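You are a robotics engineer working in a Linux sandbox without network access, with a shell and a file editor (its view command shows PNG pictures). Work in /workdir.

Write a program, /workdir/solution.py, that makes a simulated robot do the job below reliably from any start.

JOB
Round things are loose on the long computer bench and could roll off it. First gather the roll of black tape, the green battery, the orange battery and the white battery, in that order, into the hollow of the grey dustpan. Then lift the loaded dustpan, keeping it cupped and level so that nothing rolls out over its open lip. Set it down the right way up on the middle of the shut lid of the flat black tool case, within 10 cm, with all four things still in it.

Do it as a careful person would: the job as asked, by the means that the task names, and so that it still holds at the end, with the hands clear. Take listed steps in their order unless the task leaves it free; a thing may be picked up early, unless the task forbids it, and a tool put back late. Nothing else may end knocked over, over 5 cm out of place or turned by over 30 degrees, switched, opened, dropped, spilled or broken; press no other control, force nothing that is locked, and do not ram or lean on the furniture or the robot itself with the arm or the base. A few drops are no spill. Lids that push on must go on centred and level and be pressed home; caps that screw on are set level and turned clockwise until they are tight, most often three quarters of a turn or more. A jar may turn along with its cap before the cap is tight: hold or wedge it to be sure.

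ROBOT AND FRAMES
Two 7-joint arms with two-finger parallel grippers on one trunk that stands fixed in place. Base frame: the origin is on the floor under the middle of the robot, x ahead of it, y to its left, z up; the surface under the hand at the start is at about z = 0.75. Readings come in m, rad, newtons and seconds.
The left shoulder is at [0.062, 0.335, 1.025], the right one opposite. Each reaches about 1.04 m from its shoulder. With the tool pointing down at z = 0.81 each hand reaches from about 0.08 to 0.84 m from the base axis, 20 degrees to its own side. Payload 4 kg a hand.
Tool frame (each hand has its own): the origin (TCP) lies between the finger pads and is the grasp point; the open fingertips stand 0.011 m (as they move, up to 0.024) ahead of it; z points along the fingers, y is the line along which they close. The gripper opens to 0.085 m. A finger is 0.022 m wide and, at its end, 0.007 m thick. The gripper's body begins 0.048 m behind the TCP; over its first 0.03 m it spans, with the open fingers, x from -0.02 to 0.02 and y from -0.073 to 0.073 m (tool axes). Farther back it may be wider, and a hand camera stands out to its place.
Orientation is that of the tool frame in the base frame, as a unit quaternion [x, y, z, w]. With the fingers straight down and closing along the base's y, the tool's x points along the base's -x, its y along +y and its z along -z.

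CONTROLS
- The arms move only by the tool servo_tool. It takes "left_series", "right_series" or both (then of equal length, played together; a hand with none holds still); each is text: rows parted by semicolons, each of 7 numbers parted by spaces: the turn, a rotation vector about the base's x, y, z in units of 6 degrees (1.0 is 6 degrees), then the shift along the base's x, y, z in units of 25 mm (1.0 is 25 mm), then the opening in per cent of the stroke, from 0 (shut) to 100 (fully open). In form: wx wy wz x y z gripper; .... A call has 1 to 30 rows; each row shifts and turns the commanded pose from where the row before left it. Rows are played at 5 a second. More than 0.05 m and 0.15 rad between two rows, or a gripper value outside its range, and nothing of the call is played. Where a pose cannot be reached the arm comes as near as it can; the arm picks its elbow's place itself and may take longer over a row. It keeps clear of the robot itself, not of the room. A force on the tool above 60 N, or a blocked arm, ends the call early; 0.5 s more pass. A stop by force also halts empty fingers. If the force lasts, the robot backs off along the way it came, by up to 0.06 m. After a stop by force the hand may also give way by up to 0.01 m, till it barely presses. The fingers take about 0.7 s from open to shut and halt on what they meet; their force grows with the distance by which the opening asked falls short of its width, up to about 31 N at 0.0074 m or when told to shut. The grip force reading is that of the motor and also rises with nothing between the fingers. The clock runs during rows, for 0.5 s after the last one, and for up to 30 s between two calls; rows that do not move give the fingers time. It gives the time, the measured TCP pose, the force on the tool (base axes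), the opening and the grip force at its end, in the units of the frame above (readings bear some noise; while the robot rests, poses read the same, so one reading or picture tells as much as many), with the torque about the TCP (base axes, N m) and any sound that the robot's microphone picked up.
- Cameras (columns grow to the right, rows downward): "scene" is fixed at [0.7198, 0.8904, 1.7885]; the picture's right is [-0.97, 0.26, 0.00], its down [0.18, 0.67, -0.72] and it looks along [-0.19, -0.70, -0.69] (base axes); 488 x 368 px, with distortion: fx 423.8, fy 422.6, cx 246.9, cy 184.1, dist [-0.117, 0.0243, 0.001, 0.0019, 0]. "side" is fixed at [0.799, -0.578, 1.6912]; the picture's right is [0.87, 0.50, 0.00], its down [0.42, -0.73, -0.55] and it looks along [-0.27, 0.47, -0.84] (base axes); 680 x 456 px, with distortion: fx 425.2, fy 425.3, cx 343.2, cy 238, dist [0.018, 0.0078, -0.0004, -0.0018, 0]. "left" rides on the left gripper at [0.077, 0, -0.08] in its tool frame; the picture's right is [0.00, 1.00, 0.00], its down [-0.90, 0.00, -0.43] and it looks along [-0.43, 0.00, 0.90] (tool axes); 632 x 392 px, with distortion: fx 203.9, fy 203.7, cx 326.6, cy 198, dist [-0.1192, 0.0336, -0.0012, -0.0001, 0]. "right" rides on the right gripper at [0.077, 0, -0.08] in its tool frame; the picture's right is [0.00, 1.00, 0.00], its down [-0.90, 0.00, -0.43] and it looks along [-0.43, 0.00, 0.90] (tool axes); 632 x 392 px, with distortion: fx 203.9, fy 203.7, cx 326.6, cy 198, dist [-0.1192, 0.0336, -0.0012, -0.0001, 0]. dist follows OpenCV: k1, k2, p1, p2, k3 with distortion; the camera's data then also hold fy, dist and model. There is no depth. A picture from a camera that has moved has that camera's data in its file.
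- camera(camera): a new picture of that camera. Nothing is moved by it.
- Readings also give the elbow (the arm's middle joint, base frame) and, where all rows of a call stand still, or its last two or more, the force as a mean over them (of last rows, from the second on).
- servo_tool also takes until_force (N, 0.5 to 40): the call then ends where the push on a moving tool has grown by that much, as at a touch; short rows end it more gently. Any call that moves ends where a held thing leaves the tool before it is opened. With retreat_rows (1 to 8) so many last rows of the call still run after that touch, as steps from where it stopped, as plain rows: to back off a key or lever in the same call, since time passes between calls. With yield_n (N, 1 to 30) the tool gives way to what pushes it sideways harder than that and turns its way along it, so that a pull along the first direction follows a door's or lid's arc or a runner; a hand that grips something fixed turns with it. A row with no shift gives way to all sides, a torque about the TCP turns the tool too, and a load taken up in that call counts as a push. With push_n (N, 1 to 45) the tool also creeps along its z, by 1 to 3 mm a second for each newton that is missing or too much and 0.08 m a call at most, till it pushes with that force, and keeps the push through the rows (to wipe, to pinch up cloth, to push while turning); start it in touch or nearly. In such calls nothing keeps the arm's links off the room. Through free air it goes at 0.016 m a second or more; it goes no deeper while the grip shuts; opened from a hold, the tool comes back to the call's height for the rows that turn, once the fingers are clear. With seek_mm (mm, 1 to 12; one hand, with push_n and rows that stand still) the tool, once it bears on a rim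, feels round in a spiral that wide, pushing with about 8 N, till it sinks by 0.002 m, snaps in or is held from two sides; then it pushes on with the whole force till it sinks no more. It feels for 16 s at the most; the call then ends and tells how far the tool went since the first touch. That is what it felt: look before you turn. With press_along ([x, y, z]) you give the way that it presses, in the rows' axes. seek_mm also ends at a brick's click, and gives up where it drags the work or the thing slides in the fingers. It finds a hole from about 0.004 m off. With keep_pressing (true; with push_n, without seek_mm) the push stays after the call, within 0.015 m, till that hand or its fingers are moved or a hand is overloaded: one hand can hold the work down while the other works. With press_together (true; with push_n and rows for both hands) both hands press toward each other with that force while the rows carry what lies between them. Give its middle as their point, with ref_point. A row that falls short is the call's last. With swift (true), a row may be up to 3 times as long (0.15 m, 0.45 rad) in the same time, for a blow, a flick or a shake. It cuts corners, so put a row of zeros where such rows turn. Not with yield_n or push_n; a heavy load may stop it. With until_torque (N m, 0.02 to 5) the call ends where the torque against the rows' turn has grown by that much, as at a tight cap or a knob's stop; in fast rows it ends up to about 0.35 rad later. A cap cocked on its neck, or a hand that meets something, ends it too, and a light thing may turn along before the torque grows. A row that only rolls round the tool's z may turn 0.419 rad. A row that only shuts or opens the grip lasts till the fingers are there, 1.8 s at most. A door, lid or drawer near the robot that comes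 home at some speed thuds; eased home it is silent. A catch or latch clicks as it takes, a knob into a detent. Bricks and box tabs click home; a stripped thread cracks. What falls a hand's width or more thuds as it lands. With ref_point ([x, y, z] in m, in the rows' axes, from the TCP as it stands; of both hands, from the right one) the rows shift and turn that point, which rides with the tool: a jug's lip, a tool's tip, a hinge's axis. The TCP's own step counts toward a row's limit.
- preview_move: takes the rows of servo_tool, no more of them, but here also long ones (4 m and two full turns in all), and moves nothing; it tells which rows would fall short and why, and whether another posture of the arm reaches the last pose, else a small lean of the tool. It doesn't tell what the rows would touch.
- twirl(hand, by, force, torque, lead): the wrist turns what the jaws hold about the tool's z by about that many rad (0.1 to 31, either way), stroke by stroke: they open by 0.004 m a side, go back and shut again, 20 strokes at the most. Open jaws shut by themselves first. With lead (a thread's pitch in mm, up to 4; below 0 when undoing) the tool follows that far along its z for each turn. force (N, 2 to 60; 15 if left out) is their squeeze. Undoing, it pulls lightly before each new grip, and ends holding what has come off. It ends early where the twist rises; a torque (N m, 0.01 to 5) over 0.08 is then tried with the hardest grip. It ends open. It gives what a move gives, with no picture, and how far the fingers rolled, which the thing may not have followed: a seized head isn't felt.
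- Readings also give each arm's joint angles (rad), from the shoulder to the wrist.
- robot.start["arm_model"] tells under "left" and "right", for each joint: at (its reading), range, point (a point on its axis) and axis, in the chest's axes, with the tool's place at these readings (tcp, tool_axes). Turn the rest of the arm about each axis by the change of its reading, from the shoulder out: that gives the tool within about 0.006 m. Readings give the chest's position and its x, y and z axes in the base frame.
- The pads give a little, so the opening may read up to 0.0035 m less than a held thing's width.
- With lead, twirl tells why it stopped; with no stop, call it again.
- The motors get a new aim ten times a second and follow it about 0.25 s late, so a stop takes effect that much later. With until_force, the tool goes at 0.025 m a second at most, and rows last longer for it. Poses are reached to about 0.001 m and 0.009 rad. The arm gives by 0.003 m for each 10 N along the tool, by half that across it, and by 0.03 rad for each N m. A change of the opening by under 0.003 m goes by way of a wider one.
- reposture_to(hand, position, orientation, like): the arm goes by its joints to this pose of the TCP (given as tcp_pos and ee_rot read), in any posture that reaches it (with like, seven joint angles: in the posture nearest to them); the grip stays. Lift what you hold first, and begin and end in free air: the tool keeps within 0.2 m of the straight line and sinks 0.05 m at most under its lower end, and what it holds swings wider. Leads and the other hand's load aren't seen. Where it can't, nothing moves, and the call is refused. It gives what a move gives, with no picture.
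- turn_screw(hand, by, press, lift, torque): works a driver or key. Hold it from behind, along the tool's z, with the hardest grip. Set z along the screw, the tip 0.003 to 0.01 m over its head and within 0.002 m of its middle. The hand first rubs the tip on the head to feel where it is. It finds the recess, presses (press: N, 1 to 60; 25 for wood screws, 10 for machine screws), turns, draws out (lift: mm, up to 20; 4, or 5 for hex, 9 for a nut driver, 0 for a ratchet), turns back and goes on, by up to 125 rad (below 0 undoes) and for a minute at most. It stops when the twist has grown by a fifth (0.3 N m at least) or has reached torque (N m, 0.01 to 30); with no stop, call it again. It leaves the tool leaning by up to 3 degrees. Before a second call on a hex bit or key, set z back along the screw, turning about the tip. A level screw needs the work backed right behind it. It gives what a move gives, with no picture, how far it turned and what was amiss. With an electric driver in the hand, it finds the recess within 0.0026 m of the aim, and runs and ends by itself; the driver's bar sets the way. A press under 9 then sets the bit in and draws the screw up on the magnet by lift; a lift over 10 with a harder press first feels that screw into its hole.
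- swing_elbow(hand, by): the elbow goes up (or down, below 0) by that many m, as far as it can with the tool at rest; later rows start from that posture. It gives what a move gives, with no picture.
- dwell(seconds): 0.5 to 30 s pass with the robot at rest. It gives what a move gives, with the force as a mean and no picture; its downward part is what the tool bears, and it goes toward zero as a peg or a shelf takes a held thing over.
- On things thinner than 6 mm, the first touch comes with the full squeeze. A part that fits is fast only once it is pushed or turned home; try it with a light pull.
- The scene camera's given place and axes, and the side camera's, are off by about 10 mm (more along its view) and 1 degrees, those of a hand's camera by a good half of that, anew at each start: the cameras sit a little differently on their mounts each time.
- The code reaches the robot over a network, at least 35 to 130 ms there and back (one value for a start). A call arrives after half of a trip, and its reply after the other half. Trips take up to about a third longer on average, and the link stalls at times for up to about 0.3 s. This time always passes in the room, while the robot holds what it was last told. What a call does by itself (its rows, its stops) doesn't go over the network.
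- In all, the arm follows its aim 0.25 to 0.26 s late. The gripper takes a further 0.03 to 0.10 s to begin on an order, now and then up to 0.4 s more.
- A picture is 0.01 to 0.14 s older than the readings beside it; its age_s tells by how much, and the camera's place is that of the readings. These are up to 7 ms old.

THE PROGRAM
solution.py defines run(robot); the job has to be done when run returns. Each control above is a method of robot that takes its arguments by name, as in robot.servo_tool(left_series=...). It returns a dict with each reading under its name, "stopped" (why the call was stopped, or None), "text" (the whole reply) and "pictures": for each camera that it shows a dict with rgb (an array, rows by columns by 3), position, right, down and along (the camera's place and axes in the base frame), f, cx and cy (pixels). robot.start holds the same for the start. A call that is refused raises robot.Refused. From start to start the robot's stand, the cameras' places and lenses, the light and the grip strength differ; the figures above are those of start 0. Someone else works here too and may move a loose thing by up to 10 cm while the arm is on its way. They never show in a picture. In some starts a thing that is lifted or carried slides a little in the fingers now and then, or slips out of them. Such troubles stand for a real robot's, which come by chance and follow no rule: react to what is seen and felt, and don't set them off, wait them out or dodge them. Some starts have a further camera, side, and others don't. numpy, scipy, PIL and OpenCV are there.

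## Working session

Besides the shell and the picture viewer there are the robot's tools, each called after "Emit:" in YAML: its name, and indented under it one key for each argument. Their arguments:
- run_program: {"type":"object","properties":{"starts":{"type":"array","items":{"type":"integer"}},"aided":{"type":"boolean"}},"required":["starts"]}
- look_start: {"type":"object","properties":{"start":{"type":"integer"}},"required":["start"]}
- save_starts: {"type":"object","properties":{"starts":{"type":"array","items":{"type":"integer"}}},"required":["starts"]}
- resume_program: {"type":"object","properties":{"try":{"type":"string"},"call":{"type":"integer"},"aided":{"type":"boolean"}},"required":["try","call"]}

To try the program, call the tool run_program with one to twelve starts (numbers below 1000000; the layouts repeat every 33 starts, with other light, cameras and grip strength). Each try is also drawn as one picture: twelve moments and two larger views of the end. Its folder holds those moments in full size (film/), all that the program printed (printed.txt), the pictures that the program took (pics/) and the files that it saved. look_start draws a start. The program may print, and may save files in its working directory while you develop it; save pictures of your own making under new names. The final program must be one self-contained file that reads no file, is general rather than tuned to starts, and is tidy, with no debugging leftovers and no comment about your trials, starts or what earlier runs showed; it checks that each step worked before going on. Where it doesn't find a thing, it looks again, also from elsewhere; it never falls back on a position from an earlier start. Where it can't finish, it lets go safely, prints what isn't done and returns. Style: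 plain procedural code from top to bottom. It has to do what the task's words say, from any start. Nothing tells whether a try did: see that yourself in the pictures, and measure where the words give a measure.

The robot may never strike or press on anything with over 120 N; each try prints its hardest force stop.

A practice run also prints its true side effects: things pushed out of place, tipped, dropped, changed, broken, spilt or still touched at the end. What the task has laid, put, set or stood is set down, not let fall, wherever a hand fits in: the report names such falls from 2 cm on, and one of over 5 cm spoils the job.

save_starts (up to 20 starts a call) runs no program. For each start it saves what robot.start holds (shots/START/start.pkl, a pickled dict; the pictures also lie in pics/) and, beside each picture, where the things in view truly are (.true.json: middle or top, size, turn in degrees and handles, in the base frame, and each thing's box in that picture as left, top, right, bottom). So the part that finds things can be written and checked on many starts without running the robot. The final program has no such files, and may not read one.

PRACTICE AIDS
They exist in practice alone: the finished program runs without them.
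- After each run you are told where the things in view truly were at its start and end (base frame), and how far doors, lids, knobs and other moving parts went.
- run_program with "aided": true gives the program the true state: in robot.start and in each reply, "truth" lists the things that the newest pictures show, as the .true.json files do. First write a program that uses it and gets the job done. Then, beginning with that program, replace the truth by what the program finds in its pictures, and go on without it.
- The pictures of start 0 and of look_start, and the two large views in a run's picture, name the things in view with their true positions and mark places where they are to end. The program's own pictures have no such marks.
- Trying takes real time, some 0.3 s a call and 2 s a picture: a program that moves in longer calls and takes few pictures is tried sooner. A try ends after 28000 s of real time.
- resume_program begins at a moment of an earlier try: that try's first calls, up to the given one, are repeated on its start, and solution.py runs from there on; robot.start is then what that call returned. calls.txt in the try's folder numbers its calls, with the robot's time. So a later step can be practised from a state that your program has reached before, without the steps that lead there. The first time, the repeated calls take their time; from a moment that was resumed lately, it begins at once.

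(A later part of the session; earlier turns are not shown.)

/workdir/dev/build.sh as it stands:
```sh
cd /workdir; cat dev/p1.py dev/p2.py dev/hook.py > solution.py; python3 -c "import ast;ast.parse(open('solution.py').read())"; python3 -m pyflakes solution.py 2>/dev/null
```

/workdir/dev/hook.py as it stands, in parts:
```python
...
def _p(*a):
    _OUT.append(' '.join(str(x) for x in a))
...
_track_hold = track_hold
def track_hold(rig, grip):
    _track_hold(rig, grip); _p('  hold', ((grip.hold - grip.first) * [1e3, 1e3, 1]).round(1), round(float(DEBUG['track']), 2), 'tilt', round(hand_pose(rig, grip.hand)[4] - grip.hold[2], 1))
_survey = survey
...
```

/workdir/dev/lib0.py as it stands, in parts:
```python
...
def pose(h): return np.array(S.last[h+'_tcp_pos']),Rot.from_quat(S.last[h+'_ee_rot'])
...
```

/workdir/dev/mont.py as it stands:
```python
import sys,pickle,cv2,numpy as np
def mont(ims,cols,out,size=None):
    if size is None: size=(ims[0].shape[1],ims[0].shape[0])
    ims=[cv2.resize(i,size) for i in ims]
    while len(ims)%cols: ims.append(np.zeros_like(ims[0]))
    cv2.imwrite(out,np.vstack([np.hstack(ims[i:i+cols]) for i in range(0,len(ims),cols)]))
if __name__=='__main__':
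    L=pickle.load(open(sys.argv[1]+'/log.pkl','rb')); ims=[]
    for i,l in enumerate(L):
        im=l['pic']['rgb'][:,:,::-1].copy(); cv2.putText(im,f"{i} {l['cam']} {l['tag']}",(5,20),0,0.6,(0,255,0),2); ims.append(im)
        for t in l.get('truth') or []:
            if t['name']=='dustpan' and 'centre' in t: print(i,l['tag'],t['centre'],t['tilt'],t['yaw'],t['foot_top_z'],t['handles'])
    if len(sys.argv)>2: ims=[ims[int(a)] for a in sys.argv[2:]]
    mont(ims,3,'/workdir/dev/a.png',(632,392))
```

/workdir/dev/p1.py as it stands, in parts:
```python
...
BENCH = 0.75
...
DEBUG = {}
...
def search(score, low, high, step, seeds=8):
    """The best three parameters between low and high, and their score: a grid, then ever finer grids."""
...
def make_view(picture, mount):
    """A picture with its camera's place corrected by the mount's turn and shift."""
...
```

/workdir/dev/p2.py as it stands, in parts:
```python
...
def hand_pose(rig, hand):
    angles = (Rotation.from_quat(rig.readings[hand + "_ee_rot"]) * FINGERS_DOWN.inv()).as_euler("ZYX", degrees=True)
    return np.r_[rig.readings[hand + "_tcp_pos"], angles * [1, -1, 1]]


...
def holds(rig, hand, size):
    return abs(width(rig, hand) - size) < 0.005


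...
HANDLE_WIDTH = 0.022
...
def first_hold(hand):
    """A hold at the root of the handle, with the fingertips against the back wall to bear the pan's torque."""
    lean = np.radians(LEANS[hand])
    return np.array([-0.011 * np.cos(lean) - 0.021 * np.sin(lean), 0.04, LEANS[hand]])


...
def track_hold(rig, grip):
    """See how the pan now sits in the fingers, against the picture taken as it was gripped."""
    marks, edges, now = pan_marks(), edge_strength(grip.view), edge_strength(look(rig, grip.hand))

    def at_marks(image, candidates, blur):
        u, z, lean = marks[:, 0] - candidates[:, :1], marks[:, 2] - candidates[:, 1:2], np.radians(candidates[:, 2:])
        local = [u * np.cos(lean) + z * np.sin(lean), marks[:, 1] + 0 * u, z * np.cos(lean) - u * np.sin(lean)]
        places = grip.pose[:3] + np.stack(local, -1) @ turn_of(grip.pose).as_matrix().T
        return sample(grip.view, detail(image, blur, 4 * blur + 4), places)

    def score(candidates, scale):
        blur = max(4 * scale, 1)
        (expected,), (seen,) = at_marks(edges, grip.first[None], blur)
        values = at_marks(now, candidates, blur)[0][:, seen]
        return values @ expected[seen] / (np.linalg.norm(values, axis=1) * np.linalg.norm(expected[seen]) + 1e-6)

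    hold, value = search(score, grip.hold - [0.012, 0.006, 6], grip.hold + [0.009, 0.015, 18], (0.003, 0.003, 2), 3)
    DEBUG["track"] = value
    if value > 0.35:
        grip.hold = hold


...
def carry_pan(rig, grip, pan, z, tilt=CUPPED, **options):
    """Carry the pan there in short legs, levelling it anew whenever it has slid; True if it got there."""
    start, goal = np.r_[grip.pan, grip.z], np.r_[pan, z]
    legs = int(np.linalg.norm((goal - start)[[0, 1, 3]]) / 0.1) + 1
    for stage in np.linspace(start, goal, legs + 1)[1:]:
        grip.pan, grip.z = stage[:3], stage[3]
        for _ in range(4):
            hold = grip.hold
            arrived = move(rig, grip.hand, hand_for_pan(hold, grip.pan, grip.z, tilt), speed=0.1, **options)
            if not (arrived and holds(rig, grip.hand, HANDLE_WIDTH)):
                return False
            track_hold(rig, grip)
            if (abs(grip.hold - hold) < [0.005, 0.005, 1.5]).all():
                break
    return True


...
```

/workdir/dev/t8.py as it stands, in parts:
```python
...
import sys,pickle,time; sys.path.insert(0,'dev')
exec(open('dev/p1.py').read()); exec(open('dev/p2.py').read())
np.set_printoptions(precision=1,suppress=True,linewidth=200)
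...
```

Emit:
run_program:
  starts: [15,8,10,11,12,13,14,16]
  aided: true

```text
start 15: the program ran to its end; ended at 353 s after 175 calls; force stops 0; side effects: none; picture: runs/008_start15/film.png
truly, at the start (base frame, m): insulating tape middle [0.43, 0.0, 0.759], turned -90.0 degrees; dustpan top [0.48, -0.391, 0.755], turned 0.0 degrees; green cell middle [0.406, -0.165, 0.757], turned -10.0 degrees; orange cell middle [0.521, -0.054, 0.757], turned -20.0 degrees; white cell middle [0.533, -0.162, 0.757], turned 30.0 degrees; dustpan middle [0.442, -0.391, 0.782], turned 0.0 degrees; tool case lid middle [0.792, 0.315, 0.811], turned to -0.0 degrees (shut 0.0, open 100.0); monitor middle [0.781, -0.402, 0.942], turned -95.0 degrees; cable plug middle [0.457, 0.108, 0.754], turned -55.0 degrees; thin data cable middle [0.531, 0.178, 0.752]; black meter probe middle [0.695, -0.254, 0.757], turned 145.0 degrees; strap buckle middle [0.642, 0.188, 0.757], turned -66.0 degrees; monitor cord middle [0.86, -0.36, 0.864]; red meter probe middle [0.679, 0.044, 0.757], turned 125.0 degrees; red test lead middle [0.678, -0.127, 0.757]; black test lead middle [0.812, -0.27, 0.762]
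truly, at the end (base frame, m): insulating tape middle [0.77, 0.294, 0.841], turned -90.0 degrees; dustpan top [0.792, 0.311, 0.833], turned 0.0 degrees; green cell middle [0.773, 0.246, 0.839], turned -91.0 degrees; orange cell middle [0.767, 0.397, 0.839], turned -95.0 degrees; white cell middle [0.766, 0.357, 0.839], turned -90.0 degrees; dustpan middle [0.754, 0.311, 0.86], turned 0.0 degrees; tool case lid middle [0.792, 0.315, 0.811], turned to -0.0 degrees (shut 0.0, open 100.0); black tool case middle [0.779, 0.314, 0.771], turned -87.0 degrees; strap buckle middle [0.642, 0.188, 0.757], turned -66.0 degrees; blue card reader middle [0.78, 0.178, 0.77], turned -87.0 degrees; mouse cord middle [0.623, 0.439, 0.753]; thin data cable middle [0.531, 0.178, 0.752]; mouse middle [0.482, 0.401, 0.768], turned -78.0 degrees; power bank middle [0.786, 0.093, 0.762], turned -85.0 degrees; red meter probe middle [0.679, 0.044, 0.757], turned 125.0 degrees; rear black meter probe middle [0.883, 0.106, 0.757], turned 89.0 degrees
truly, parts that move: tool case lid turns from 0 (shut) to 100 (open) degrees: -0 at the start, -0 to -0 on the way, -0 at the end; near yellow multimeter dial dial turns from 0 (shut) to 120 (open) degrees: 0 at the start, 0 to 0 on the way, 0 at the end; far yellow multimeter dial dial turns from 0 (shut) to 120 (open) degrees: 0 at the start, 0 to 0 on the way, 0 at the end; monitor power button slides from 0 (shut) to 3 (open) mm: -0 at the start, -0 to -0 on the way, -0 at the end
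Done: the dustpan stands on the tool case with all four things in it.

start 8: the program ran to its end; ended at 325 s after 154 calls; force stops 0; side effects: none; picture: runs/008_start8/film.png
truly, at the start (base frame, m): insulating tape middle [0.43, 0.05, 0.759], turned -90.0 degrees; dustpan top [0.48, -0.341, 0.755], turned 0.0 degrees; green cell middle [0.406, -0.115, 0.757], turned -10.0 degrees; orange cell middle [0.521, -0.004, 0.757], turned -20.0 degrees; white cell middle [0.533, -0.112, 0.757], turned 30.0 degrees; dustpan middle [0.442, -0.341, 0.782], turned 0.0 degrees; tool case lid middle [0.792, 0.365, 0.811], turned to -0.0 degrees (shut 0.0, open 100.0); monitor middle [0.781, -0.352, 0.942], turned -95.0 degrees; cable plug middle [0.457, 0.158, 0.754], turned -55.0 degrees; black meter probe middle [0.695, -0.204, 0.757], turned 145.0 degrees; thin data cable middle [0.531, 0.228, 0.752]; red test lead middle [0.678, -0.077, 0.757]; strap buckle middle [0.642, 0.238, 0.757], turned -66.0 degrees; monitor cord middle [0.86, -0.31, 0.864]
truly, at the end (base frame, m): insulating tape middle [0.768, 0.342, 0.841], turned -90.0 degrees; dustpan top [0.791, 0.358, 0.833], turned 0.0 degrees; green cell middle [0.77, 0.305, 0.839], turned 90.0 degrees; orange cell middle [0.769, 0.459, 0.839], turned 90.0 degrees; white cell middle [0.772, 0.423, 0.839], turned 90.0 degrees; dustpan middle [0.753, 0.358, 0.86], turned 0.0 degrees; tool case lid middle [0.792, 0.365, 0.811], turned to -0.0 degrees (shut 0.0, open 100.0); black tool case middle [0.779, 0.364, 0.771], turned -87.0 degrees; strap buckle middle [0.642, 0.238, 0.757], turned -66.0 degrees; blue card reader middle [0.78, 0.228, 0.77], turned -87.0 degrees; mouse cord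 middle [0.623, 0.489, 0.753]; thin data cable middle [0.531, 0.228, 0.752]; mouse middle [0.482, 0.451, 0.768], turned -78.0 degrees; power bank middle [0.786, 0.143, 0.762], turned -85.0 degrees; red meter probe middle [0.679, 0.094, 0.757], turned 125.0 degrees; rear black meter probe middle [0.883, 0.156, 0.757], turned 89.0 degrees
truly, parts that move: tool case lid turns from 0 (shut) to 100 (open) degrees: -0 at the start, -0 to -0 on the way, -0 at the end; near yellow multimeter dial dial turns from 0 (shut) to 120 (open) degrees: 0 at the start, 0 to 0 on the way, 0 at the end; monitor power button slides from 0 (shut) to 3 (open) mm: -0 at the start, -0 to -0 on the way, -0 at the end; far yellow multimeter dial dial turns from 0 (shut) to 120 (open) degrees: 0 at the start, 0 to 0 on the way, 0 at the end
Done: the dustpan stands on the tool case with all four things in it.

start 10: the program ran to its end; ended at 329 s after 155 calls; force stops 0; side effects: none; picture: runs/008_start10/film.png
truly, at the start (base frame, m): insulating tape middle [0.43, 0.1, 0.759], turned -90.0 degrees; dustpan top [0.48, -0.291, 0.755], turned 0.0 degrees; green cell middle [0.406, -0.065, 0.757], turned -10.0 degrees; orange cell middle [0.521, 0.046, 0.757], turned -20.0 degrees; white cell middle [0.533, -0.062, 0.757], turned 30.0 degrees; dustpan middle [0.442, -0.291, 0.782], turned 0.0 degrees; tool case lid middle [0.792, 0.415, 0.811], turned to -0.0 degrees (shut 0.0, open 100.0); monitor middle [0.781, -0.302, 0.942], turned -95.0 degrees; cable plug middle [0.457, 0.208, 0.754], turned -55.0 degrees; thin data cable middle [0.531, 0.278, 0.752]; strap buckle middle [0.642, 0.288, 0.757], turned -66.0 degrees; black meter probe middle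 [0.695, -0.154, 0.757], turned 145.0 degrees; red meter probe middle [0.679, 0.144, 0.757], turned 125.0 degrees; monitor cord middle [0.86, -0.26, 0.864]; red test lead middle [0.678, -0.027, 0.757]
truly, at the end (base frame, m): insulating tape middle [0.766, 0.395, 0.841], turned -90.0 degrees; dustpan top [0.79, 0.41, 0.833], turned 0.0 degrees; green cell middle [0.767, 0.335, 0.839], turned -90.0 degrees; orange cell middle [0.766, 0.49, 0.839], turned -91.0 degrees; white cell middle [0.765, 0.453, 0.839], turned -91.0 degrees; dustpan middle [0.752, 0.41, 0.86], turned 0.0 degrees; tool case lid middle [0.792, 0.415, 0.811], turned to -0.0 degrees (shut 0.0, open 100.0); black tool case middle [0.779, 0.414, 0.771], turned -87.0 degrees; strap buckle middle [0.642, 0.288, 0.757], turned -66.0 degrees; blue card reader middle [0.78, 0.278, 0.77], turned -87.0 degrees; mouse cord middle [0.623, 0.539, 0.753]; thin data cable middle [0.531, 0.278, 0.752]; mouse middle [0.482, 0.501, 0.768], turned -78.0 degrees; power bank middle [0.786, 0.193, 0.762], turned -85.0 degrees; red meter probe middle [0.679, 0.144, 0.757], turned 125.0 degrees; rear black meter probe middle [0.883, 0.206, 0.757], turned 89.0 degrees
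truly, parts that move: tool case lid turns from 0 (shut) to 100 (open) degrees: -0 at the start, -0 to -0 on the way, -0 at the end; near yellow multimeter dial dial turns from 0 (shut) to 120 (open) degrees: 0 at the start, 0 to 0 on the way, 0 at the end; monitor power button slides from 0 (shut) to 3 (open) mm: -0 at the start, -0 to -0 on the way, -0 at the end; far yellow multimeter dial dial turns from 0 (shut) to 120 (open) degrees: 0 at the start, 0 to 0 on the way, 0 at the end
Done: the dustpan stands on the tool case with all four things in it.

start 11: the program ran to its end; ended at 313 s after 151 calls; force stops 0; side effects: none; picture: runs/008_start11/film.png
truly, at the start (base frame, m): insulating tape middle [0.43, 0.05, 0.759], turned -90.0 degrees; dustpan top [0.48, -0.341, 0.755], turned 0.0 degrees; green cell middle [0.406, -0.115, 0.757], turned -10.0 degrees; orange cell middle [0.521, -0.004, 0.757], turned -20.0 degrees; white cell middle [0.533, -0.112, 0.757], turned 30.0 degrees; dustpan middle [0.442, -0.341, 0.782], turned 0.0 degrees; tool case lid middle [0.792, 0.365, 0.811], turned to -0.0 degrees (shut 0.0, open 100.0); monitor middle [0.781, -0.352, 0.942], turned -95.0 degrees; cable plug middle [0.457, 0.158, 0.754], turned -55.0 degrees; thin data cable middle [0.531, 0.228, 0.752]; black meter probe middle [0.695, -0.204, 0.757], turned 145.0 degrees; strap buckle middle [0.642, 0.238, 0.757], turned -66.0 degrees; red test lead middle [0.678, -0.077, 0.757]; red meter probe middle [0.679, 0.094, 0.757], turned 125.0 degrees
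truly, at the end (base frame, m): insulating tape middle [0.767, 0.342, 0.841], turned -90.0 degrees; dustpan top [0.791, 0.358, 0.833], turned 0.0 degrees; green cell middle [0.769, 0.307, 0.838], turned 90.0 degrees; orange cell middle [0.768, 0.463, 0.839], turned 88.0 degrees; white cell middle [0.767, 0.436, 0.839], turned -89.0 degrees; dustpan middle [0.753, 0.358, 0.86], turned 0.0 degrees; tool case lid middle [0.792, 0.365, 0.811], turned to -0.0 degrees (shut 0.0, open 100.0); black tool case middle [0.779, 0.364, 0.771], turned -87.0 degrees; strap buckle middle [0.642, 0.238, 0.757], turned -66.0 degrees; blue card reader middle [0.78, 0.228, 0.77], turned -87.0 degrees; mouse cord middle [0.623, 0.489, 0.753]; thin data cable middle [0.531, 0.228, 0.752]; mouse middle [0.482, 0.451, 0.768], turned -78.0 degrees; power bank middle [0.786, 0.143, 0.762], turned -85.0 degrees; red meter probe middle [0.679, 0.094, 0.757], turned 125.0 degrees; rear black meter probe middle [0.883, 0.156, 0.757], turned 89.0 degrees
truly, parts that move: tool case lid turns from 0 (shut) to 100 (open) degrees: -0 at the start, -0 to -0 on the way, -0 at the end; near yellow multimeter dial dial turns from 0 (shut) to 120 (open) degrees: 0 at the start, 0 to 0 on the way, 0 at the end; monitor power button slides from 0 (shut) to 3 (open) mm: -0 at the start, -0 to -0 on the way, -0 at the end; far yellow multimeter dial dial turns from 0 (shut) to 120 (open) degrees: 0 at the start, 0 to 0 on the way, 0 at the end
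Done: the dustpan stands on the tool case with all four things in it.

start 12: the program ran to its end; ended at 342 s after 176 calls; force stops 0; side effects: none; picture: runs/008_start12/film.png
truly, at the start (base frame, m): insulating tape middle [0.43, 0.0, 0.759], turned -90.0 degrees; dustpan top [0.48, -0.391, 0.755], turned 0.0 degrees; green cell middle [0.406, -0.165, 0.757], turned -10.0 degrees; orange cell middle [0.521, -0.054, 0.757], turned -20.0 degrees; white cell middle [0.533, -0.162, 0.757], turned 30.0 degrees; dustpan middle [0.442, -0.391, 0.782], turned 0.0 degrees; tool case lid middle [0.792, 0.315, 0.811], turned to -0.0 degrees (shut 0.0, open 100.0); cable plug middle [0.457, 0.108, 0.754], turned -55.0 degrees; monitor middle [0.781, -0.402, 0.942], turned -95.0 degrees; thin data cable middle [0.531, 0.178, 0.752]; strap buckle middle [0.642, 0.188, 0.757], turned -66.0 degrees; red meter probe middle [0.679, 0.044, 0.757], turned 125.0 degrees
truly, at the end (base frame, m): insulating tape middle [0.765, 0.293, 0.841], turned -90.0 degrees; dustpan top [0.791, 0.31, 0.833], turned 0.0 degrees; green cell middle [0.772, 0.237, 0.839], turned -91.0 degrees; orange cell middle [0.77, 0.419, 0.839], turned 82.0 degrees; white cell middle [0.771, 0.378, 0.839], turned 90.0 degrees; dustpan middle [0.753, 0.31, 0.86], turned 0.0 degrees; tool case lid middle [0.792, 0.315, 0.811], turned to -0.0 degrees (shut 0.0, open 100.0); black tool case middle [0.779, 0.314, 0.771], turned -87.0 degrees; strap buckle middle [0.642, 0.188, 0.757], turned -66.0 degrees; blue card reader middle [0.78, 0.178, 0.77], turned -87.0 degrees; mouse cord middle [0.623, 0.439, 0.753]; thin data cable middle [0.531, 0.178, 0.752]; mouse middle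 [0.482, 0.401, 0.768], turned -78.0 degrees; power bank middle [0.786, 0.093, 0.762], turned -85.0 degrees; red meter probe middle [0.679, 0.044, 0.757], turned 125.0 degrees; rear black meter probe middle [0.883, 0.106, 0.757], turned 89.0 degrees
truly, parts that move: tool case lid turns from 0 (shut) to 100 (open) degrees: -0 at the start, -0 to -0 on the way, -0 at the end; near yellow multimeter dial dial turns from 0 (shut) to 120 (open) degrees: 0 at the start, 0 to 0 on the way, 0 at the end; far yellow multimeter dial dial turns from 0 (shut) to 120 (open) degrees: 0 at the start, 0 to 0 on the way, 0 at the end; monitor power button slides from 0 (shut) to 3 (open) mm: -0 at the start, -0 to -0 on the way, -0 at the end
Done: the dustpan stands on the tool case with all four things in it.

start 13: the program ran to its end; ended at 325 s after 158 calls; force stops 0; side effects: none; picture: runs/008_start13/film.png
truly, at the start (base frame, m): insulating tape middle [0.43, 0.1, 0.759], turned -90.0 degrees; dustpan top [0.48, -0.291, 0.755], turned 0.0 degrees; green cell middle [0.406, -0.065, 0.757], turned -10.0 degrees; orange cell middle [0.521, 0.046, 0.757], turned -20.0 degrees; white cell middle [0.533, -0.062, 0.757], turned 30.0 degrees; dustpan middle [0.442, -0.291, 0.782], turned 0.0 degrees; tool case lid middle [0.792, 0.415, 0.811], turned to -0.0 degrees (shut 0.0, open 100.0); cable plug middle [0.457, 0.208, 0.754], turned -55.0 degrees; thin data cable middle [0.531, 0.278, 0.752]; monitor middle [0.781, -0.302, 0.942], turned -95.0 degrees; strap buckle middle [0.642, 0.288, 0.757], turned -66.0 degrees; red meter probe middle [0.679, 0.144, 0.757], turned 125.0 degrees
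truly, at the end (base frame, m): insulating tape middle [0.768, 0.394, 0.841], turned -97.0 degrees; dustpan top [0.794, 0.41, 0.833], turned 0.0 degrees; green cell middle [0.775, 0.358, 0.839], turned 91.0 degrees; orange cell middle [0.77, 0.5, 0.839], turned 91.0 degrees; white cell middle [0.772, 0.473, 0.839], turned 90.0 degrees; dustpan middle [0.756, 0.409, 0.86], turned 0.0 degrees; tool case lid middle [0.792, 0.415, 0.811], turned to -0.0 degrees (shut 0.0, open 100.0); black tool case middle [0.779, 0.414, 0.771], turned -87.0 degrees; strap buckle middle [0.642, 0.288, 0.757], turned -66.0 degrees; blue card reader middle [0.78, 0.278, 0.77], turned -87.0 degrees; mouse cord middle [0.623, 0.539, 0.753]; thin data cable middle [0.531, 0.278, 0.752]; mouse middle [0.482, 0.501, 0.768], turned -78.0 degrees; power bank middle [0.786, 0.193, 0.762], turned -85.0 degrees; red meter probe middle [0.679, 0.144, 0.757], turned 125.0 degrees; rear black meter probe middle [0.883, 0.206, 0.757], turned 89.0 degrees
truly, parts that move: tool case lid turns from 0 (shut) to 100 (open) degrees: -0 at the start, -0 to -0 on the way, -0 at the end; near yellow multimeter dial dial turns from 0 (shut) to 120 (open) degrees: 0 at the start, 0 to 0 on the way, 0 at the end; monitor power button slides from 0 (shut) to 3 (open) mm: -0 at the start, -0 to -0 on the way, -0 at the end; far yellow multimeter dial dial turns from 0 (shut) to 120 (open) degrees: 0 at the start, 0 to 0 on the way, 0 at the end
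Done: the dustpan stands on the tool case with all four things in it.

start 14: the program ran to its end; ended at 304 s after 151 calls; force stops 0; side effects: none; picture: runs/008_start14/film.png
truly, at the start (base frame, m): insulating tape middle [0.43, 0.05, 0.759], turned -90.0 degrees; dustpan top [0.48, -0.341, 0.755], turned 0.0 degrees; green cell middle [0.406, -0.115, 0.757], turned -10.0 degrees; orange cell middle [0.521, -0.004, 0.757], turned -20.0 degrees; white cell middle [0.533, -0.112, 0.757], turned 30.0 degrees; dustpan middle [0.442, -0.341, 0.782], turned 0.0 degrees; tool case lid middle [0.792, 0.365, 0.811], turned to -0.0 degrees (shut 0.0, open 100.0); cable plug middle [0.457, 0.158, 0.754], turned -55.0 degrees; thin data cable middle [0.531, 0.228, 0.752]; monitor middle [0.781, -0.352, 0.942], turned -95.0 degrees; strap buckle middle [0.642, 0.238, 0.757], turned -66.0 degrees; red meter probe middle [0.679, 0.094, 0.757], turned 125.0 degrees; red test lead middle [0.678, -0.077, 0.757]; black meter probe middle [0.695, -0.204, 0.757], turned 145.0 degrees; mouse middle [0.482, 0.451, 0.768], turned -78.0 degrees; power bank middle [0.786, 0.143, 0.762], turned -85.0 degrees
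truly, at the end (base frame, m): insulating tape middle [0.767, 0.343, 0.841], turned -91.0 degrees; dustpan top [0.791, 0.358, 0.833], turned 0.0 degrees; green cell middle [0.768, 0.302, 0.839], turned 91.0 degrees; orange cell middle [0.767, 0.452, 0.839], turned 91.0 degrees; white cell middle [0.766, 0.419, 0.839], turned 91.0 degrees; dustpan middle [0.753, 0.358, 0.86], turned 0.0 degrees; tool case lid middle [0.792, 0.365, 0.811], turned to -0.0 degrees (shut 0.0, open 100.0); black tool case middle [0.779, 0.364, 0.771], turned -87.0 degrees; strap buckle middle [0.642, 0.238, 0.757], turned -66.0 degrees; blue card reader middle [0.78, 0.228, 0.77], turned -87.0 degrees; mouse cord middle [0.623, 0.489, 0.753]; thin data cable middle [0.531, 0.228, 0.752]; mouse middle [0.482, 0.451, 0.768], turned -78.0 degrees; power bank middle [0.786, 0.143, 0.762], turned -85.0 degrees; red meter probe middle [0.679, 0.094, 0.757], turned 125.0 degrees; rear black meter probe middle [0.883, 0.156, 0.757], turned 89.0 degrees
truly, parts that move: tool case lid turns from 0 (shut) to 100 (open) degrees: -0 at the start, -0 to -0 on the way, -0 at the end; monitor power button slides from 0 (shut) to 3 (open) mm: -0 at the start, -0 to -0 on the way, -0 at the end; near yellow multimeter dial dial turns from 0 (shut) to 120 (open) degrees: 0 at the start, 0 to 0 on the way, 0 at the end; far yellow multimeter dial dial turns from 0 (shut) to 120 (open) degrees: 0 at the start, 0 to 0 on the way, 0 at the end
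Done: the dustpan stands on the tool case with all four things in it.

start 16: the program ran to its end; ended at 313 s after 151 calls; force stops 0; side effects: none; picture: runs/008_start16/film.png
truly, at the start (base frame, m): insulating tape middle [0.43, 0.1, 0.759], turned -90.0 degrees; dustpan top [0.48, -0.29, 0.755], turned 0.0 degrees; green cell middle [0.406, -0.065, 0.757], turned -10.0 degrees; orange cell middle [0.521, 0.046, 0.757], turned -20.0 degrees; white cell middle [0.533, -0.062, 0.757], turned 30.0 degrees; dustpan middle [0.442, -0.291, 0.782], turned 0.0 degrees; tool case lid middle [0.792, 0.415, 0.811], turned to -0.0 degrees (shut 0.0, open 100.0); cable plug middle [0.456, 0.208, 0.754], turned -55.0 degrees; thin data cable middle [0.531, 0.278, 0.752]; monitor middle [0.781, -0.302, 0.942], turned -95.0 degrees; strap buckle middle [0.642, 0.288, 0.757], turned -66.0 degrees; red meter probe middle [0.679, 0.144, 0.757], turned 125.0 degrees
truly, at the end (base frame, m): insulating tape middle [0.769, 0.403, 0.841], turned -90.0 degrees; dustpan top [0.792, 0.418, 0.833], turned 0.0 degrees; green cell middle [0.772, 0.366, 0.839], turned 90.0 degrees; orange cell middle [0.77, 0.524, 0.839], turned 89.0 degrees; white cell middle [0.771, 0.487, 0.839], turned 89.0 degrees; dustpan middle [0.755, 0.418, 0.86], turned 0.0 degrees; tool case lid middle [0.792, 0.415, 0.811], turned to -0.0 degrees (shut 0.0, open 100.0); black tool case middle [0.779, 0.414, 0.771], turned -87.0 degrees; strap buckle middle [0.642, 0.288, 0.757], turned -66.0 degrees; mouse cord middle [0.623, 0.539, 0.753]; blue card reader middle [0.78, 0.278, 0.77], turned -87.0 degrees; mouse middle [0.482, 0.501, 0.768], turned -78.0 degrees;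 thin data cable middle [0.531, 0.278, 0.752]; power bank middle [0.786, 0.194, 0.762], turned -85.0 degrees; red meter probe middle [0.679, 0.144, 0.757], turned 125.0 degrees; monitor power button middle [0.708, -0.514, 0.841], slid to -0.0 (shut 0.0, open 0.003)
truly, parts that move: tool case lid turns from 0 (shut) to 100 (open) degrees: -0 at the start, -0 to -0 on the way, -0 at the end; monitor power button slides from 0 (shut) to 3 (open) mm: -0 at the start, -0 to -0 on the way, -0 at the end; near yellow multimeter dial dial turns from 0 (shut) to 120 (open) degrees: 0 at the start, 0 to 0 on the way, 0 at the end; far yellow multimeter dial dial turns from 0 (shut) to 120 (open) degrees: 0 at the start, 0 to 0 on the way, 0 at the end
Done: the dustpan stands on the tool case with all four things in it.
```

```bash
cd /workdir && cat > dev/sum.py <<'EOF'
import sys,re,glob
for f in sys.argv[1:]:
    T=open(f+'/log.txt').read().split('\n'); tag=''; S={}; notes=[]; leans=[]; lo={}
    for l in T:
        if l.startswith('PIC'): tag=l.split()[3].split('<')[0]; idx=l.split()[1]; S[tag]=S.get(tag,0)+1
        m=re.match(r'  outline (\w+) (None|\[.*?\]) ([\d.-]+) e ?(\[.*\])?',l)
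        if m:
            k=m[1]+':'+tag[:6]; lo[k]=min(lo.get(k,9),float(m[3]))
            if m[2]=='None': notes.append(f'{idx} {k} None')
            elif m[4]:
                e=[float(x) for x in m[4][1:-1].split()]
                if max(map(abs,e[:2]))>(4 if m[1]=='pan' else 12): notes.append(f'{idx} {k} e{e}')
        if l.startswith('  things'):
            for p in l[9:].split('|')[:4]:
                w=p.split()
                if len(w)>2:
                    lo[w[0]]=min(lo.get(w[0],9),float(w[1]))
                    m=re.search(r'e\[(.*)\]',p)
                    if m and max(abs(float(x)) for x in m[1].split())>3: notes.append(f'{idx} {w[0]} e{m[1]}')
                elif tag in('overview','check_delivery'): notes.append(f'{idx} {w[0]} missed {w[1]}')
        m=re.match(r'  hold \[(.*)\] ([\d.-]+)',l)
        if m:
            h=[float(x) for x in m[1].split()]; lo['track']=min(lo.get('track',9),float(m[2]))
            if not leans or max(abs(a-b) for a,b in zip(h,leans[-1][1]))>2: leans.append((idx,h))
        if re.match(r'\d+ [lr] ',l) and (' False ' in l or 'STOP' in l) and not ('force on the tool changed' in l and l.split()[2] in('put_in_pan','set_pan_down')): notes.append(re.sub(r'\s+',' ',l)[:230])
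    print(f[5:],{k[:6]:v for k,v in S.items() if k!='survey'},T[-2]); print('   min',' '.join(f'{k}={v}' for k,v in lo.items())); print('   holds',leans)
    for n in notes: print('   !',n)
EOF
python3 dev/sum.py runs/008_*
```

```text
008_start10 {'overvi': 5, 'pick_u': 4, 'put_in': 4, 'find_c': 1, 'grip_p': 3, 'track_': 15, 'case_s': 1, 'check_': 1} real 691
   min pan:overvi=0.84 black=0.69 green=0.73 orang=0.73 white=0.73 pan:put_in=0.66 case:find_c=0.46 pan:grip_p=0.64 track=0.59 case:case_s=0.43 pan:check_=0.84
   holds [('29', [0.1, -0.1, 0.1]), ('37', [-0.8, -0.3, 5.3]), ('40', [-2.8, -0.2, 9.8])]
   ! 15 white e-4. -1.
   ! 24 white e-4. -1.
008_start11 {'overvi': 5, 'pick_u': 4, 'put_in': 4, 'find_c': 1, 'grip_p': 3, 'track_': 13, 'case_s': 1, 'check_': 1} real 639
   min pan:overvi=0.77 black=0.63 green=0.73 orang=0.76 white=0.77 pan:put_in=0.71 case:find_c=0.56 pan:grip_p=0.61 track=0.75 case:case_s=0.4 pan:check_=0.83
   holds [('29', [-0.0, 0.0, -0.1])]
   ! 16 green e-1. -4.
008_start12 {'overvi': 6, 'pick_u': 4, 'put_in': 4, 'grip_p': 6, 'track_': 15, 'find_c': 1, 'case_s': 1, 'check_': 1} real 754
   min pan:overvi=0.68 black=0.66 green=0.69 orang=0.74 white=0.71 pan:put_in=0.82 pan:grip_p=0.39 track=0.33 case:find_c=0.49 case:case_s=0.34 pan:check_=0.83
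   holds [('28', [0.0, 0.0, 0.0]), ('30', [-8.7, 20.8, 21.8]), ('31', [-12.1, 30.7, 30.2]), ('37', [0.2, 0.0, 0.0])]
   ! 16 green e 0. -4.
   ! 19 orang e 1. -4.
   ! 22 white e 1. -4.
   ! 27 pan:grip_p None
   ! 255 r carry_pan [ 0.419 -0.276 0.854 0. 38.058 0. ] False e [ 5.2 0.2 -9.6 -0.3 -9. -0. ] F [-0.5, 1.2, -2.1] M [-0.1, -0.01, -0.02] w 0.022 REACH
   ! 257 r let_go [ 0.424 -0.276 0.774 -0.348 29.073 -0.028] False e [ 2.2 -0.3 51.1 -0. 0.2 0. ] F [0.0, 0.3, -1.0] M [0.0, -0.17, -0.06] w 0.022 REACH
008_start13 {'overvi': 5, 'pick_u': 4, 'put_in': 4, 'find_c': 1, 'grip_p': 3, 'track_': 14, 'case_s': 1, 'check_': 1} real 704
   min pan:overvi=0.79 black=0.67 green=0.73 orang=0.72 white=0.75 pan:put_in=0.77 case:find_c=0.45 pan:grip_p=0.62 track=0.69 case:case_s=0.37 pan:check_=0.79
   holds [('29', [0.2, 0.0, -0.1]), ('40', [-0.6, 0.0, 5.1])]
008_start14 {'overvi': 5, 'pick_u': 4, 'put_in': 4, 'find_c': 1, 'grip_p': 3, 'track_': 14, 'case_s': 1, 'check_': 1} real 637
   min pan:overvi=0.75 black=0.68 green=0.74 orang=0.75 white=0.76 pan:put_in=0.76 case:find_c=0.49 pan:grip_p=0.71 track=0.66 case:case_s=0.37 pan:check_=0.78
   holds [('29', [-0.0, -0.1, 0.0]), ('33', [-0.7, -0.2, 5.0])]
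   ! 24 white e-4. -1.
008_start15 {'overvi': 6, 'pick_u': 4, 'put_in': 4, 'grip_p': 6, 'track_': 17, 'find_c': 1, 'case_s': 1, 'check_': 1} real 748
   min pan:overvi=0.7 black=0.54 green=0.69 orang=0.73 white=0.74 pan:put_in=0.78 pan:grip_p=0.38 track=0.77 case:find_c=0.57 case:case_s=0.39 pan:check_=0.82
   holds [('28', [-0.4, 0.2, -0.2])]
   ! 16 green e-1. -4.
   ! 24 white e-4. -3.
   ! 27 pan:grip_p None
008_start16 {'overvi': 5, 'pick_u': 4, 'put_in': 4, 'find_c': 1, 'grip_p': 3, 'track_': 13, 'case_s': 1, 'check_': 1} real 676
   min pan:overvi=0.71 black=0.67 green=0.71 orang=0.74 white=0.71 pan:put_in=0.82 case:find_c=0.52 pan:grip_p=0.62 track=0.73 case:case_s=0.31 pan:check_=0.82
   holds [('29', [0.1, 0.1, -0.1])]
008_start8 {'overvi': 5, 'pick_u': 4, 'put_in': 4, 'find_c': 1, 'grip_p': 3, 'track_': 14, 'case_s': 1, 'check_': 1} real 680
   min pan:overvi=0.77 black=0.7 green=0.71 orang=0.76 white=0.75 pan:put_in=0.73 case:find_c=0.48 pan:grip_p=0.75 track=0.75 case:case_s=0.37 pan:check_=0.82
   holds [('29', [0.1, 0.0, -0.2]), ('39', [-0.1, 0.0, 2.1])]
```

```bash
cd /workdir && awk '/^PIC 25/,/^PIC 33/' runs/008_start12/log.txt | cut -c1-240; python3 dev/mont.py runs/008_start12 27 28 29 30 31 32 > /dev/null
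```

```text
PIC 25 right grip_pan<hand_over<do_job<run<run< pan [0.442, -0.391, 0.782] 0.0 tilt 0 [0.75, 0.814]
  outline pan [ 0.399 -0.392  0.45 ] 0.79 e [ 2.9 -1.2  0.4]
235 r grip_pan [ 0.376 -0.392  0.865  0.45   4.     0.   ] True e [-1.2 -1.1  0.   0.1 -0.1 -0.1] F [0.4, 0.3, -0.6] M [0.01, 0.01, 0.01] w 0.0504  
PIC 26 right grip_pan<hand_over<do_job<run<run< pan [0.442, -0.391, 0.782] 0.0 tilt 0 [0.75, 0.814]
  outline pan [ 0.398 -0.393  0.75 ] 0.71 e [ 2.  -1.8  0.7]
236 r grip_pan [ 0.372 -0.393  0.845  0.75   4.     0.   ] True e [ 0.7  0.8 -0.2 -0.2  0.  -0.1] F [-0.7, 0.4, -0.7] M [0.0, 0.02, -0.01] w 0.0504  
239 r grip_pan [ 0.376 -0.393  0.79   0.75   4.     0.   ] True e [ 0.8  0.2 -0.5 -0.2  0.1  0.6] F [-1.2, -0.5, -0.3] M [0.04, -0.04, -0.01] w 0.0504  
240 r grip_pan [ 0.386 -0.393  0.79   0.75   4.     0.   ] True e [ 0.  -0.2  0.2  0.3 -0.1 -0.2] F [0.3, -1.0, -0.5] M [-0.02, 0.02, 0.02] w 0.0504  
  fingers 0 0.0215 39.1 [-0.7, 0.0, 1.6] 
PIC 27 right grip_pan<hand_over<do_job<run<run< pan [0.444, -0.392, 0.782] 1.0 tilt 0 [0.75, 0.814]
  outline pan None 0.39 e 
243 r carry_pan [ 0.383 -0.393  0.824  0.75   7.898  0.   ] True e [ 0.7 -0.6 -0.8 -0.   0.1 -0.2] F [0.0, 0.9, 0.3] M [0.09, -0.01, -0.03] w 0.022  
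PIC 28 right track_hold<track_hold<carry_pan<li pan [0.443, -0.393, 0.783] 1.0 tilt 0 [0.75, 0.815]
  hold [0. 0. 0.] 0.33 tilt 4.1
246 r carry_pan [ 0.433 -0.373  0.824  0.     7.898  0.   ] True e [-0.9  0.9 -0.  -0.1 -0.2  0. ] F [0.2, -0.1, -3.2] M [-0.09, 0.15, -0.02] w 0.022  
PIC 29 right track_hold<track_hold<carry_pan<li pan [0.491, -0.372, 0.783] 0.0 tilt 1 [0.75, 0.817]
  hold [0. 0. 0.] 0.33 tilt 3.8
249 r carry_pan [ 0.433 -0.276  0.824  0.     7.898  0.   ] True e [-0.7 -0.2  1.   0.3 -0.1  0.1] F [-0.1, 0.0, -3.7] M [-0.08, 0.22, -0.02] w 0.022  
PIC 30 right track_hold<track_hold<carry_pan<ha pan [0.492, -0.276, 0.784] 0.0 tilt 1 [0.75, 0.818]
  hold [-8.7 20.8 21.8] 0.35 tilt -17.9
252 r carry_pan [ 0.423 -0.276  0.844  0.    29.738  0.   ] True e [ 0.7  0.4 -1.2 -0.3 -1.1 -0.2] F [-0.3, -0.1, -2.2] M [-0.17, 0.05, -0.07] w 0.022  
PIC 31 right track_hold<track_hold<carry_pan<ha pan [0.489, -0.276, 0.798] 0.0 tilt 5 [0.75, 0.845]
  hold [-12.1  30.7  30.2] 0.61 tilt -5.5
255 r carry_pan [ 0.419 -0.276  0.854  0.    38.058  0.   ] False e [ 5.2  0.2 -9.6 -0.3 -9.  -0. ] F [-0.5, 1.2, -2.1] M [-0.1, -0.01, -0.02] w 0.022  REACH
257 r let_go [ 0.424 -0.276  0.774 -0.348 29.073 -0.028] False e [ 2.2 -0.3 51.1 -0.   0.2  0. ] F [0.0, 0.3, -1.0] M [0.0, -0.17, -0.06] w 0.022  REACH
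  fingers 0.033 0.0331 0.0 [-0.3, 0.2, 0.0] 
259 r let_go [ 0.426 -0.276  0.905 -0.188 28.851 -0.188] True e [-0.3 -0.9  0.8  0.   0.  -0.1] F [0.8, -0.1, 0.2] M [0.06, 0.01, 0.0] w 0.0331  
261 r overview [ 0.47 -0.2   1.04  0.    8.    0.  ] True e [-0.2  1.2 -1.  -0.  -0.4  0.5] F [-1.0, 0.4, 0.1] M [-0.03, 0.01, 0.0] w 0.0331  
PIC 32 right overview<do_job<run<run<<module> pan [0.493, -0.276, 0.782] 0.0 tilt 0 [0.75, 0.814]
  outline pan [ 0.45  -0.277 -0.3  ] 0.76 e [ 2.8 -0.9 -0.3]
  things black 0.89 [ 0.507 -0.295 -1.2  ] e[ 2. -1.] | green 0.82 [  0.514  -0.357 180.   ] e[ 2. -3.] | orang 0.76 [  0.514  -0.205 180.   ] e[ 2. -0.] | white 0.86 [  0.512  -0.24  180.   ] e[0. 0.] |
272 r find_case [ 0.42 -0.66  1.08  0.    0.    0.  ] True e [ 0.  -0.5 -0.8 -0.3  0.3 -0.2] F [0.7, 0.6, 0.0] M [0.01, -0.03, 0.0] w 0.0331  
274 l find_case [ 0.62  0.35  1.07  0.   20.    0.  ] True e [-0.4  0.6  0.6 -0.  -0.1  0.1] F [-0.5, 0.6, -0.1] M [0.03, 0.02, 0.02] w 0.0853  
PIC 33 left find_case<deliver<do_job<run<run<< pan [0.493, -0.276, 0.782] 0.0 tilt 0 [0.75, 0.814]
```

View /workdir/dev/a.png

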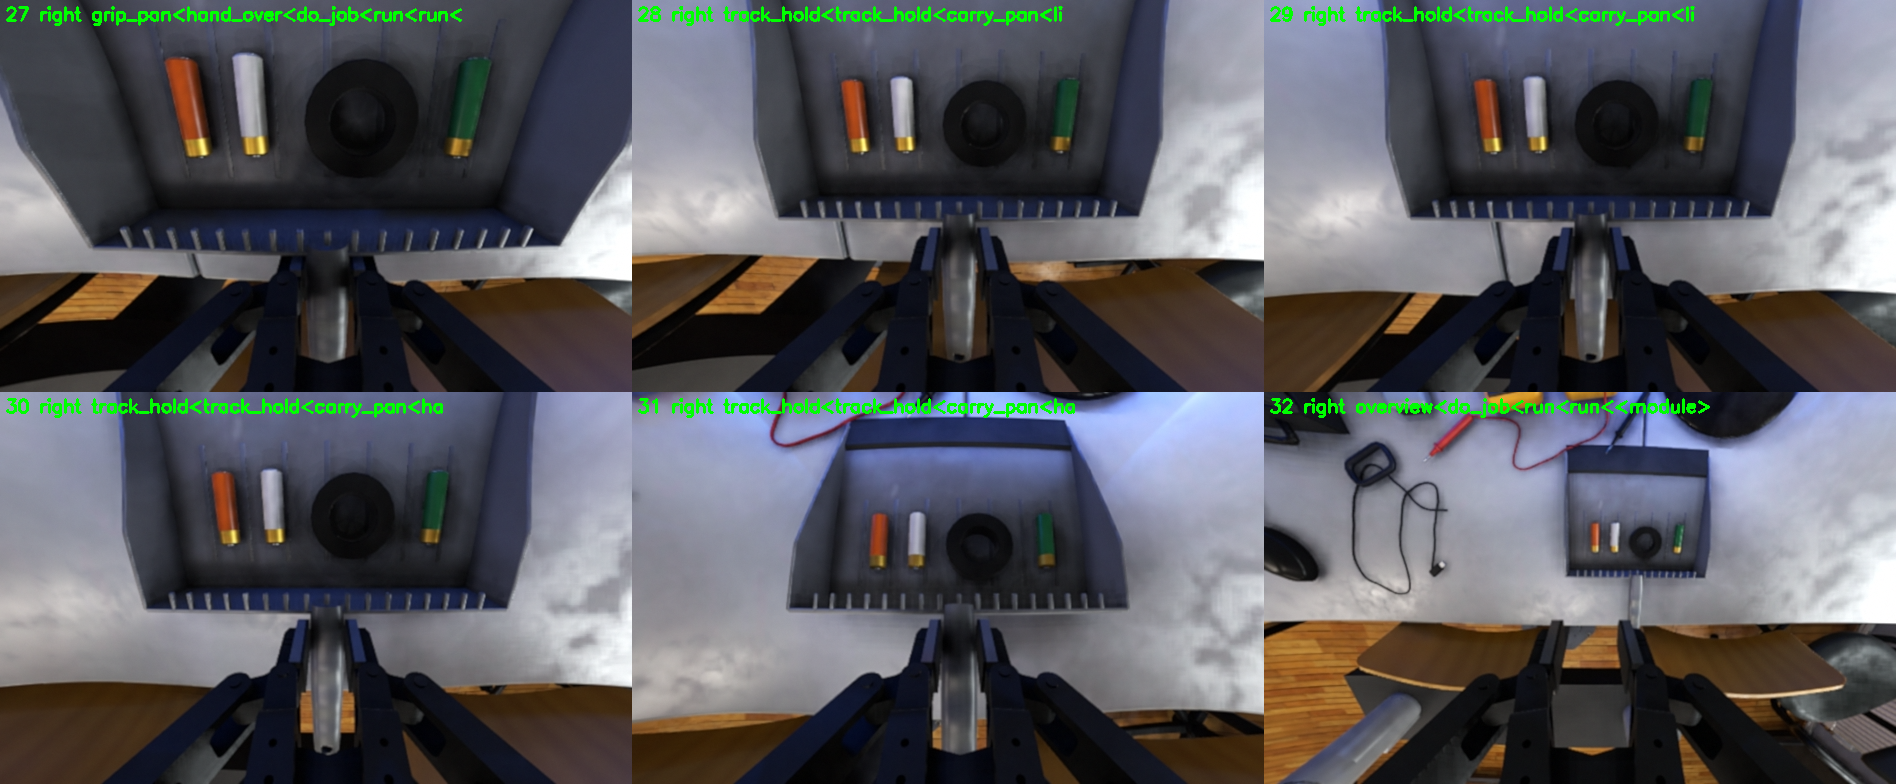

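```bash
cd /workdir && python3 - <<'EOF'
s=open('dev/p2.py').read()
def rep(a,b):
    global s
    assert s.count(a)==1,(s.count(a),a)
    s=s.replace(a,b)
rep('''    """See how the pan now sits in the fingers, against the picture taken as it was gripped."""''','''    """See how the pan now sits in the fingers, against the picture taken at the grip; False if it has slipped."""''')
rep('''    hold, value = search(score, grip.hold - [0.012, 0.006, 6], grip.hold + [0.009, 0.015, 18], (0.003, 0.003, 2), 3)
    DEBUG["track"] = value
    if value > 0.35:
        grip.hold = hold
''','''    low, high = grip.hold - [0.012, 0.004, 4], grip.hold + [0.008, 0.04, 16]
    grip.hold, value = search(score, low, high, (0.004, 0.004, 2), seeds=3)
    DEBUG["track"] = value
    return value > 0.4 and grip.hold[1] - grip.first[1] < 0.015
''')
rep('''            if not (arrived and holds(rig, grip.hand, HANDLE_WIDTH)):
                return False
            track_hold(rig, grip)
''','''            if not (arrived and holds(rig, grip.hand, HANDLE_WIDTH) and track_hold(rig, grip)):
                return False
''')
open('dev/p2.py','w').write(s)
s=open('dev/hook.py').read()
rep("    _track_hold(rig, grip); _p(","    ok = _track_hold(rig, grip); _p(")
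rep("round(hand_pose(rig, grip.hand)[4] - grip.hold[2], 1))","round(hand_pose(rig, grip.hand)[4] - grip.hold[2], 1), ok); return ok")
open('dev/hook.py','w').write(s)
EOF
cat > dev/t14.py <<'EOF'
import sys,pickle,time; sys.path.insert(0,'dev')
exec(open('dev/p1.py').read()); exec(open('dev/p2.py').read())
np.set_printoptions(precision=1,suppress=True,linewidth=200)
def tpan(l):
    for t in l['truth'] or []:
        if t['name']=='dustpan' and 'centre' in t: return t
def ttilt(t):
    h=t['foot_top_z'][1]-t['foot_top_z'][0]; a=np.degrees(np.arcsin((h-0.064)/0.3415))
    return a*(1 if t['handles'][0][2]-t['centre'][2]<0.017 else -1)
for run in sys.argv[1:]:
    L=pickle.load(open(f'runs/{run}/log.pkl','rb')); out=[]
    for i,l in enumerate(L):
        hand=l['cam']; rig=SimpleNamespace(readings=l['state']); pose=hand_pose(rig,hand)
        if l['tag'].startswith('grip_pan') and l['state'][hand+'_grip_width']<0.03:
            first=first_hold(hand); first=np.array([first[0],pose[2]-BENCH,pose[4]])
            grip=SimpleNamespace(hand=hand,pose=pose,first=first,hold=first,view=make_view(l['pic'],l['mount']))
        elif l['tag'].startswith('track'):
            look=lambda rig,hand: make_view(l['pic'],l['mount'])
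            t0=time.time(); ok=track_hold(rig,grip); t=tpan(l); d=(grip.hold-grip.first)*[1e3,1e3,1]
            tl=pose[4]-ttilt(t)-grip.first[2]
            if not ok or abs(d).max()>1.5 or DEBUG['track']<0.65 or abs(tl)>1: print(run,i,hand,ok,d,round(DEBUG['track'],2),'true lean',round(tl,1),'tilt',round(ttilt(t),1),round(time.time()-t0,1),flush=True)
    # moved things
    first={}
    for i,l in enumerate(L):
        for t in l['truth'] or []:
            if 'centre' in t:
                c=np.array(t['centre']); p=first.setdefault(t['name'],c)
                if np.linalg.norm(c-p)>0.008:
                    if not l['tag'].startswith(('put_in','track')) and not (t['name'] in('dustpan','insulating tape') or 'cell' in t['name']) or (l['tag'].startswith(('survey','pick','grip','find')) or i==12): print(run,i,l['tag'][:8],t['name'],'moved',(c-p)*1e3)
                    first[t['name']]=c
EOF
(python3 dev/t14.py 008_start12 008_start10 008_start13 008_start8 > dev/o1.txt 2>&1 &  python3 dev/t14.py 008_start14 008_start15 008_start16 008_start11 > dev/o2.txt 2>&1; wait); cat dev/o1.txt dev/o2.txt
```

```text
008_start12 28 right False [-1.9 32.1  4.5] 0.76 true lean 4.3 tilt -0.2 2.0
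008_start12 29 right False [-1.4 32.   4.4] 0.74 true lean 4.3 tilt -0.5 2.0
008_start12 30 right False [-1.6 32.   4.7] 0.74 true lean 4.6 tilt -0.7 1.4
008_start12 31 right False [-9.5 35.6 24.5] 0.5 true lean 29.9 tilt -5.2 1.2
008_start12 45 left True [0.1 0.2 0.1] 0.62 true lean 0.2 tilt 4.0 2.1
008_start10 37 left True [-0.7 -0.2  5.2] 0.7 true lean 5.4 tilt -1.2 1.2
008_start10 38 left True [-0.8 -0.2  5.3] 0.64 true lean 5.2 tilt 4.2 2.0
008_start10 39 left True [-0.6 -0.1  5.2] 0.67 true lean 5.2 tilt 3.9 2.3
008_start10 40 left True [-2.7 -0.2  9.8] 0.59 true lean 9.7 tilt -0.3 1.9
008_start10 41 left True [-2.6 -0.4 10. ] 0.6 true lean 9.9 tilt 3.9 1.7
008_start10 42 left True [-2.7 -0.5 10.1] 0.62 true lean 9.8 tilt 4.4 1.8
008_start10 43 left True [-3.2 -0.4 10.2] 0.62 true lean 10.0 tilt 4.2 1.8
008_start10 44 left True [-4.  -0.6 10.5] 0.64 true lean 10.1 tilt -0.2 2.3
008_start13 40 left True [-0.5  0.   5.1] 0.69 true lean 5.4 tilt -1.2 1.9
008_start13 41 left True [-0.4  0.   5.1] 0.71 true lean 5.1 tilt 3.7 1.8
008_start13 42 left True [-0.8  0.   5.2] 0.69 true lean 5.3 tilt 4.0 1.2
008_start13 43 left True [-0.8 -0.1  5.3] 0.7 true lean 5.3 tilt -0.2 1.3
008_start8 39 left True [-0.1  0.   2.1] 0.79 true lean 2.2 tilt 1.7 2.3
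008_start8 40 left True [-0.1  0.1  2.1] 0.79 true lean 2.2 tilt 3.9 2.2
008_start8 41 left True [-0.1 -0.1  2.3] 0.77 true lean 2.3 tilt 3.7 2.4
008_start8 42 left True [-0.2 -0.1  2.4] 0.75 true lean 2.3 tilt 3.9 2.1
008_start8 43 left True [-0.1 -0.2  2.4] 0.78 true lean 2.4 tilt -0.0 2.2
008_start14 33 left True [-0.7 -0.2  5.1] 0.73 true lean 5.1 tilt -1.0 1.8
008_start14 34 left True [-0.6 -0.1  4.9] 0.76 true lean 5.1 tilt 3.9 2.0
008_start14 35 left True [-0.7 -0.1  5. ] 0.77 true lean 4.9 tilt 4.0 2.3
008_start14 36 left True [-0.7 -0.1  5. ] 0.77 true lean 5.1 tilt 3.9 2.3
008_start14 38 left True [-0.4 -0.2  5.1] 0.71 true lean 4.7 tilt 4.2 2.2
008_start14 39 left True [-0.4 -0.1  5.1] 0.7 true lean 5.2 tilt 4.2 2.2
008_start14 40 left True [-0.6 -0.1  5. ] 0.66 true lean 5.1 tilt 3.9 2.2
008_start14 41 left True [-0.7 -0.4  5.3] 0.71 true lean 4.9 tilt 3.9 2.1
008_start14 42 left True [-0.7 -0.2  5.2] 0.7 true lean 5.0 tilt 4.4 2.3
008_start14 43 left True [-0.7 -0.4  5.4] 0.7 true lean 5.0 tilt 0.3 2.2
```

```bash
cd /workdir && sh dev/build.sh; python3 -c "exec(open('/workdir/solution.py').read()); print('ok')"
```

```text
ok
```

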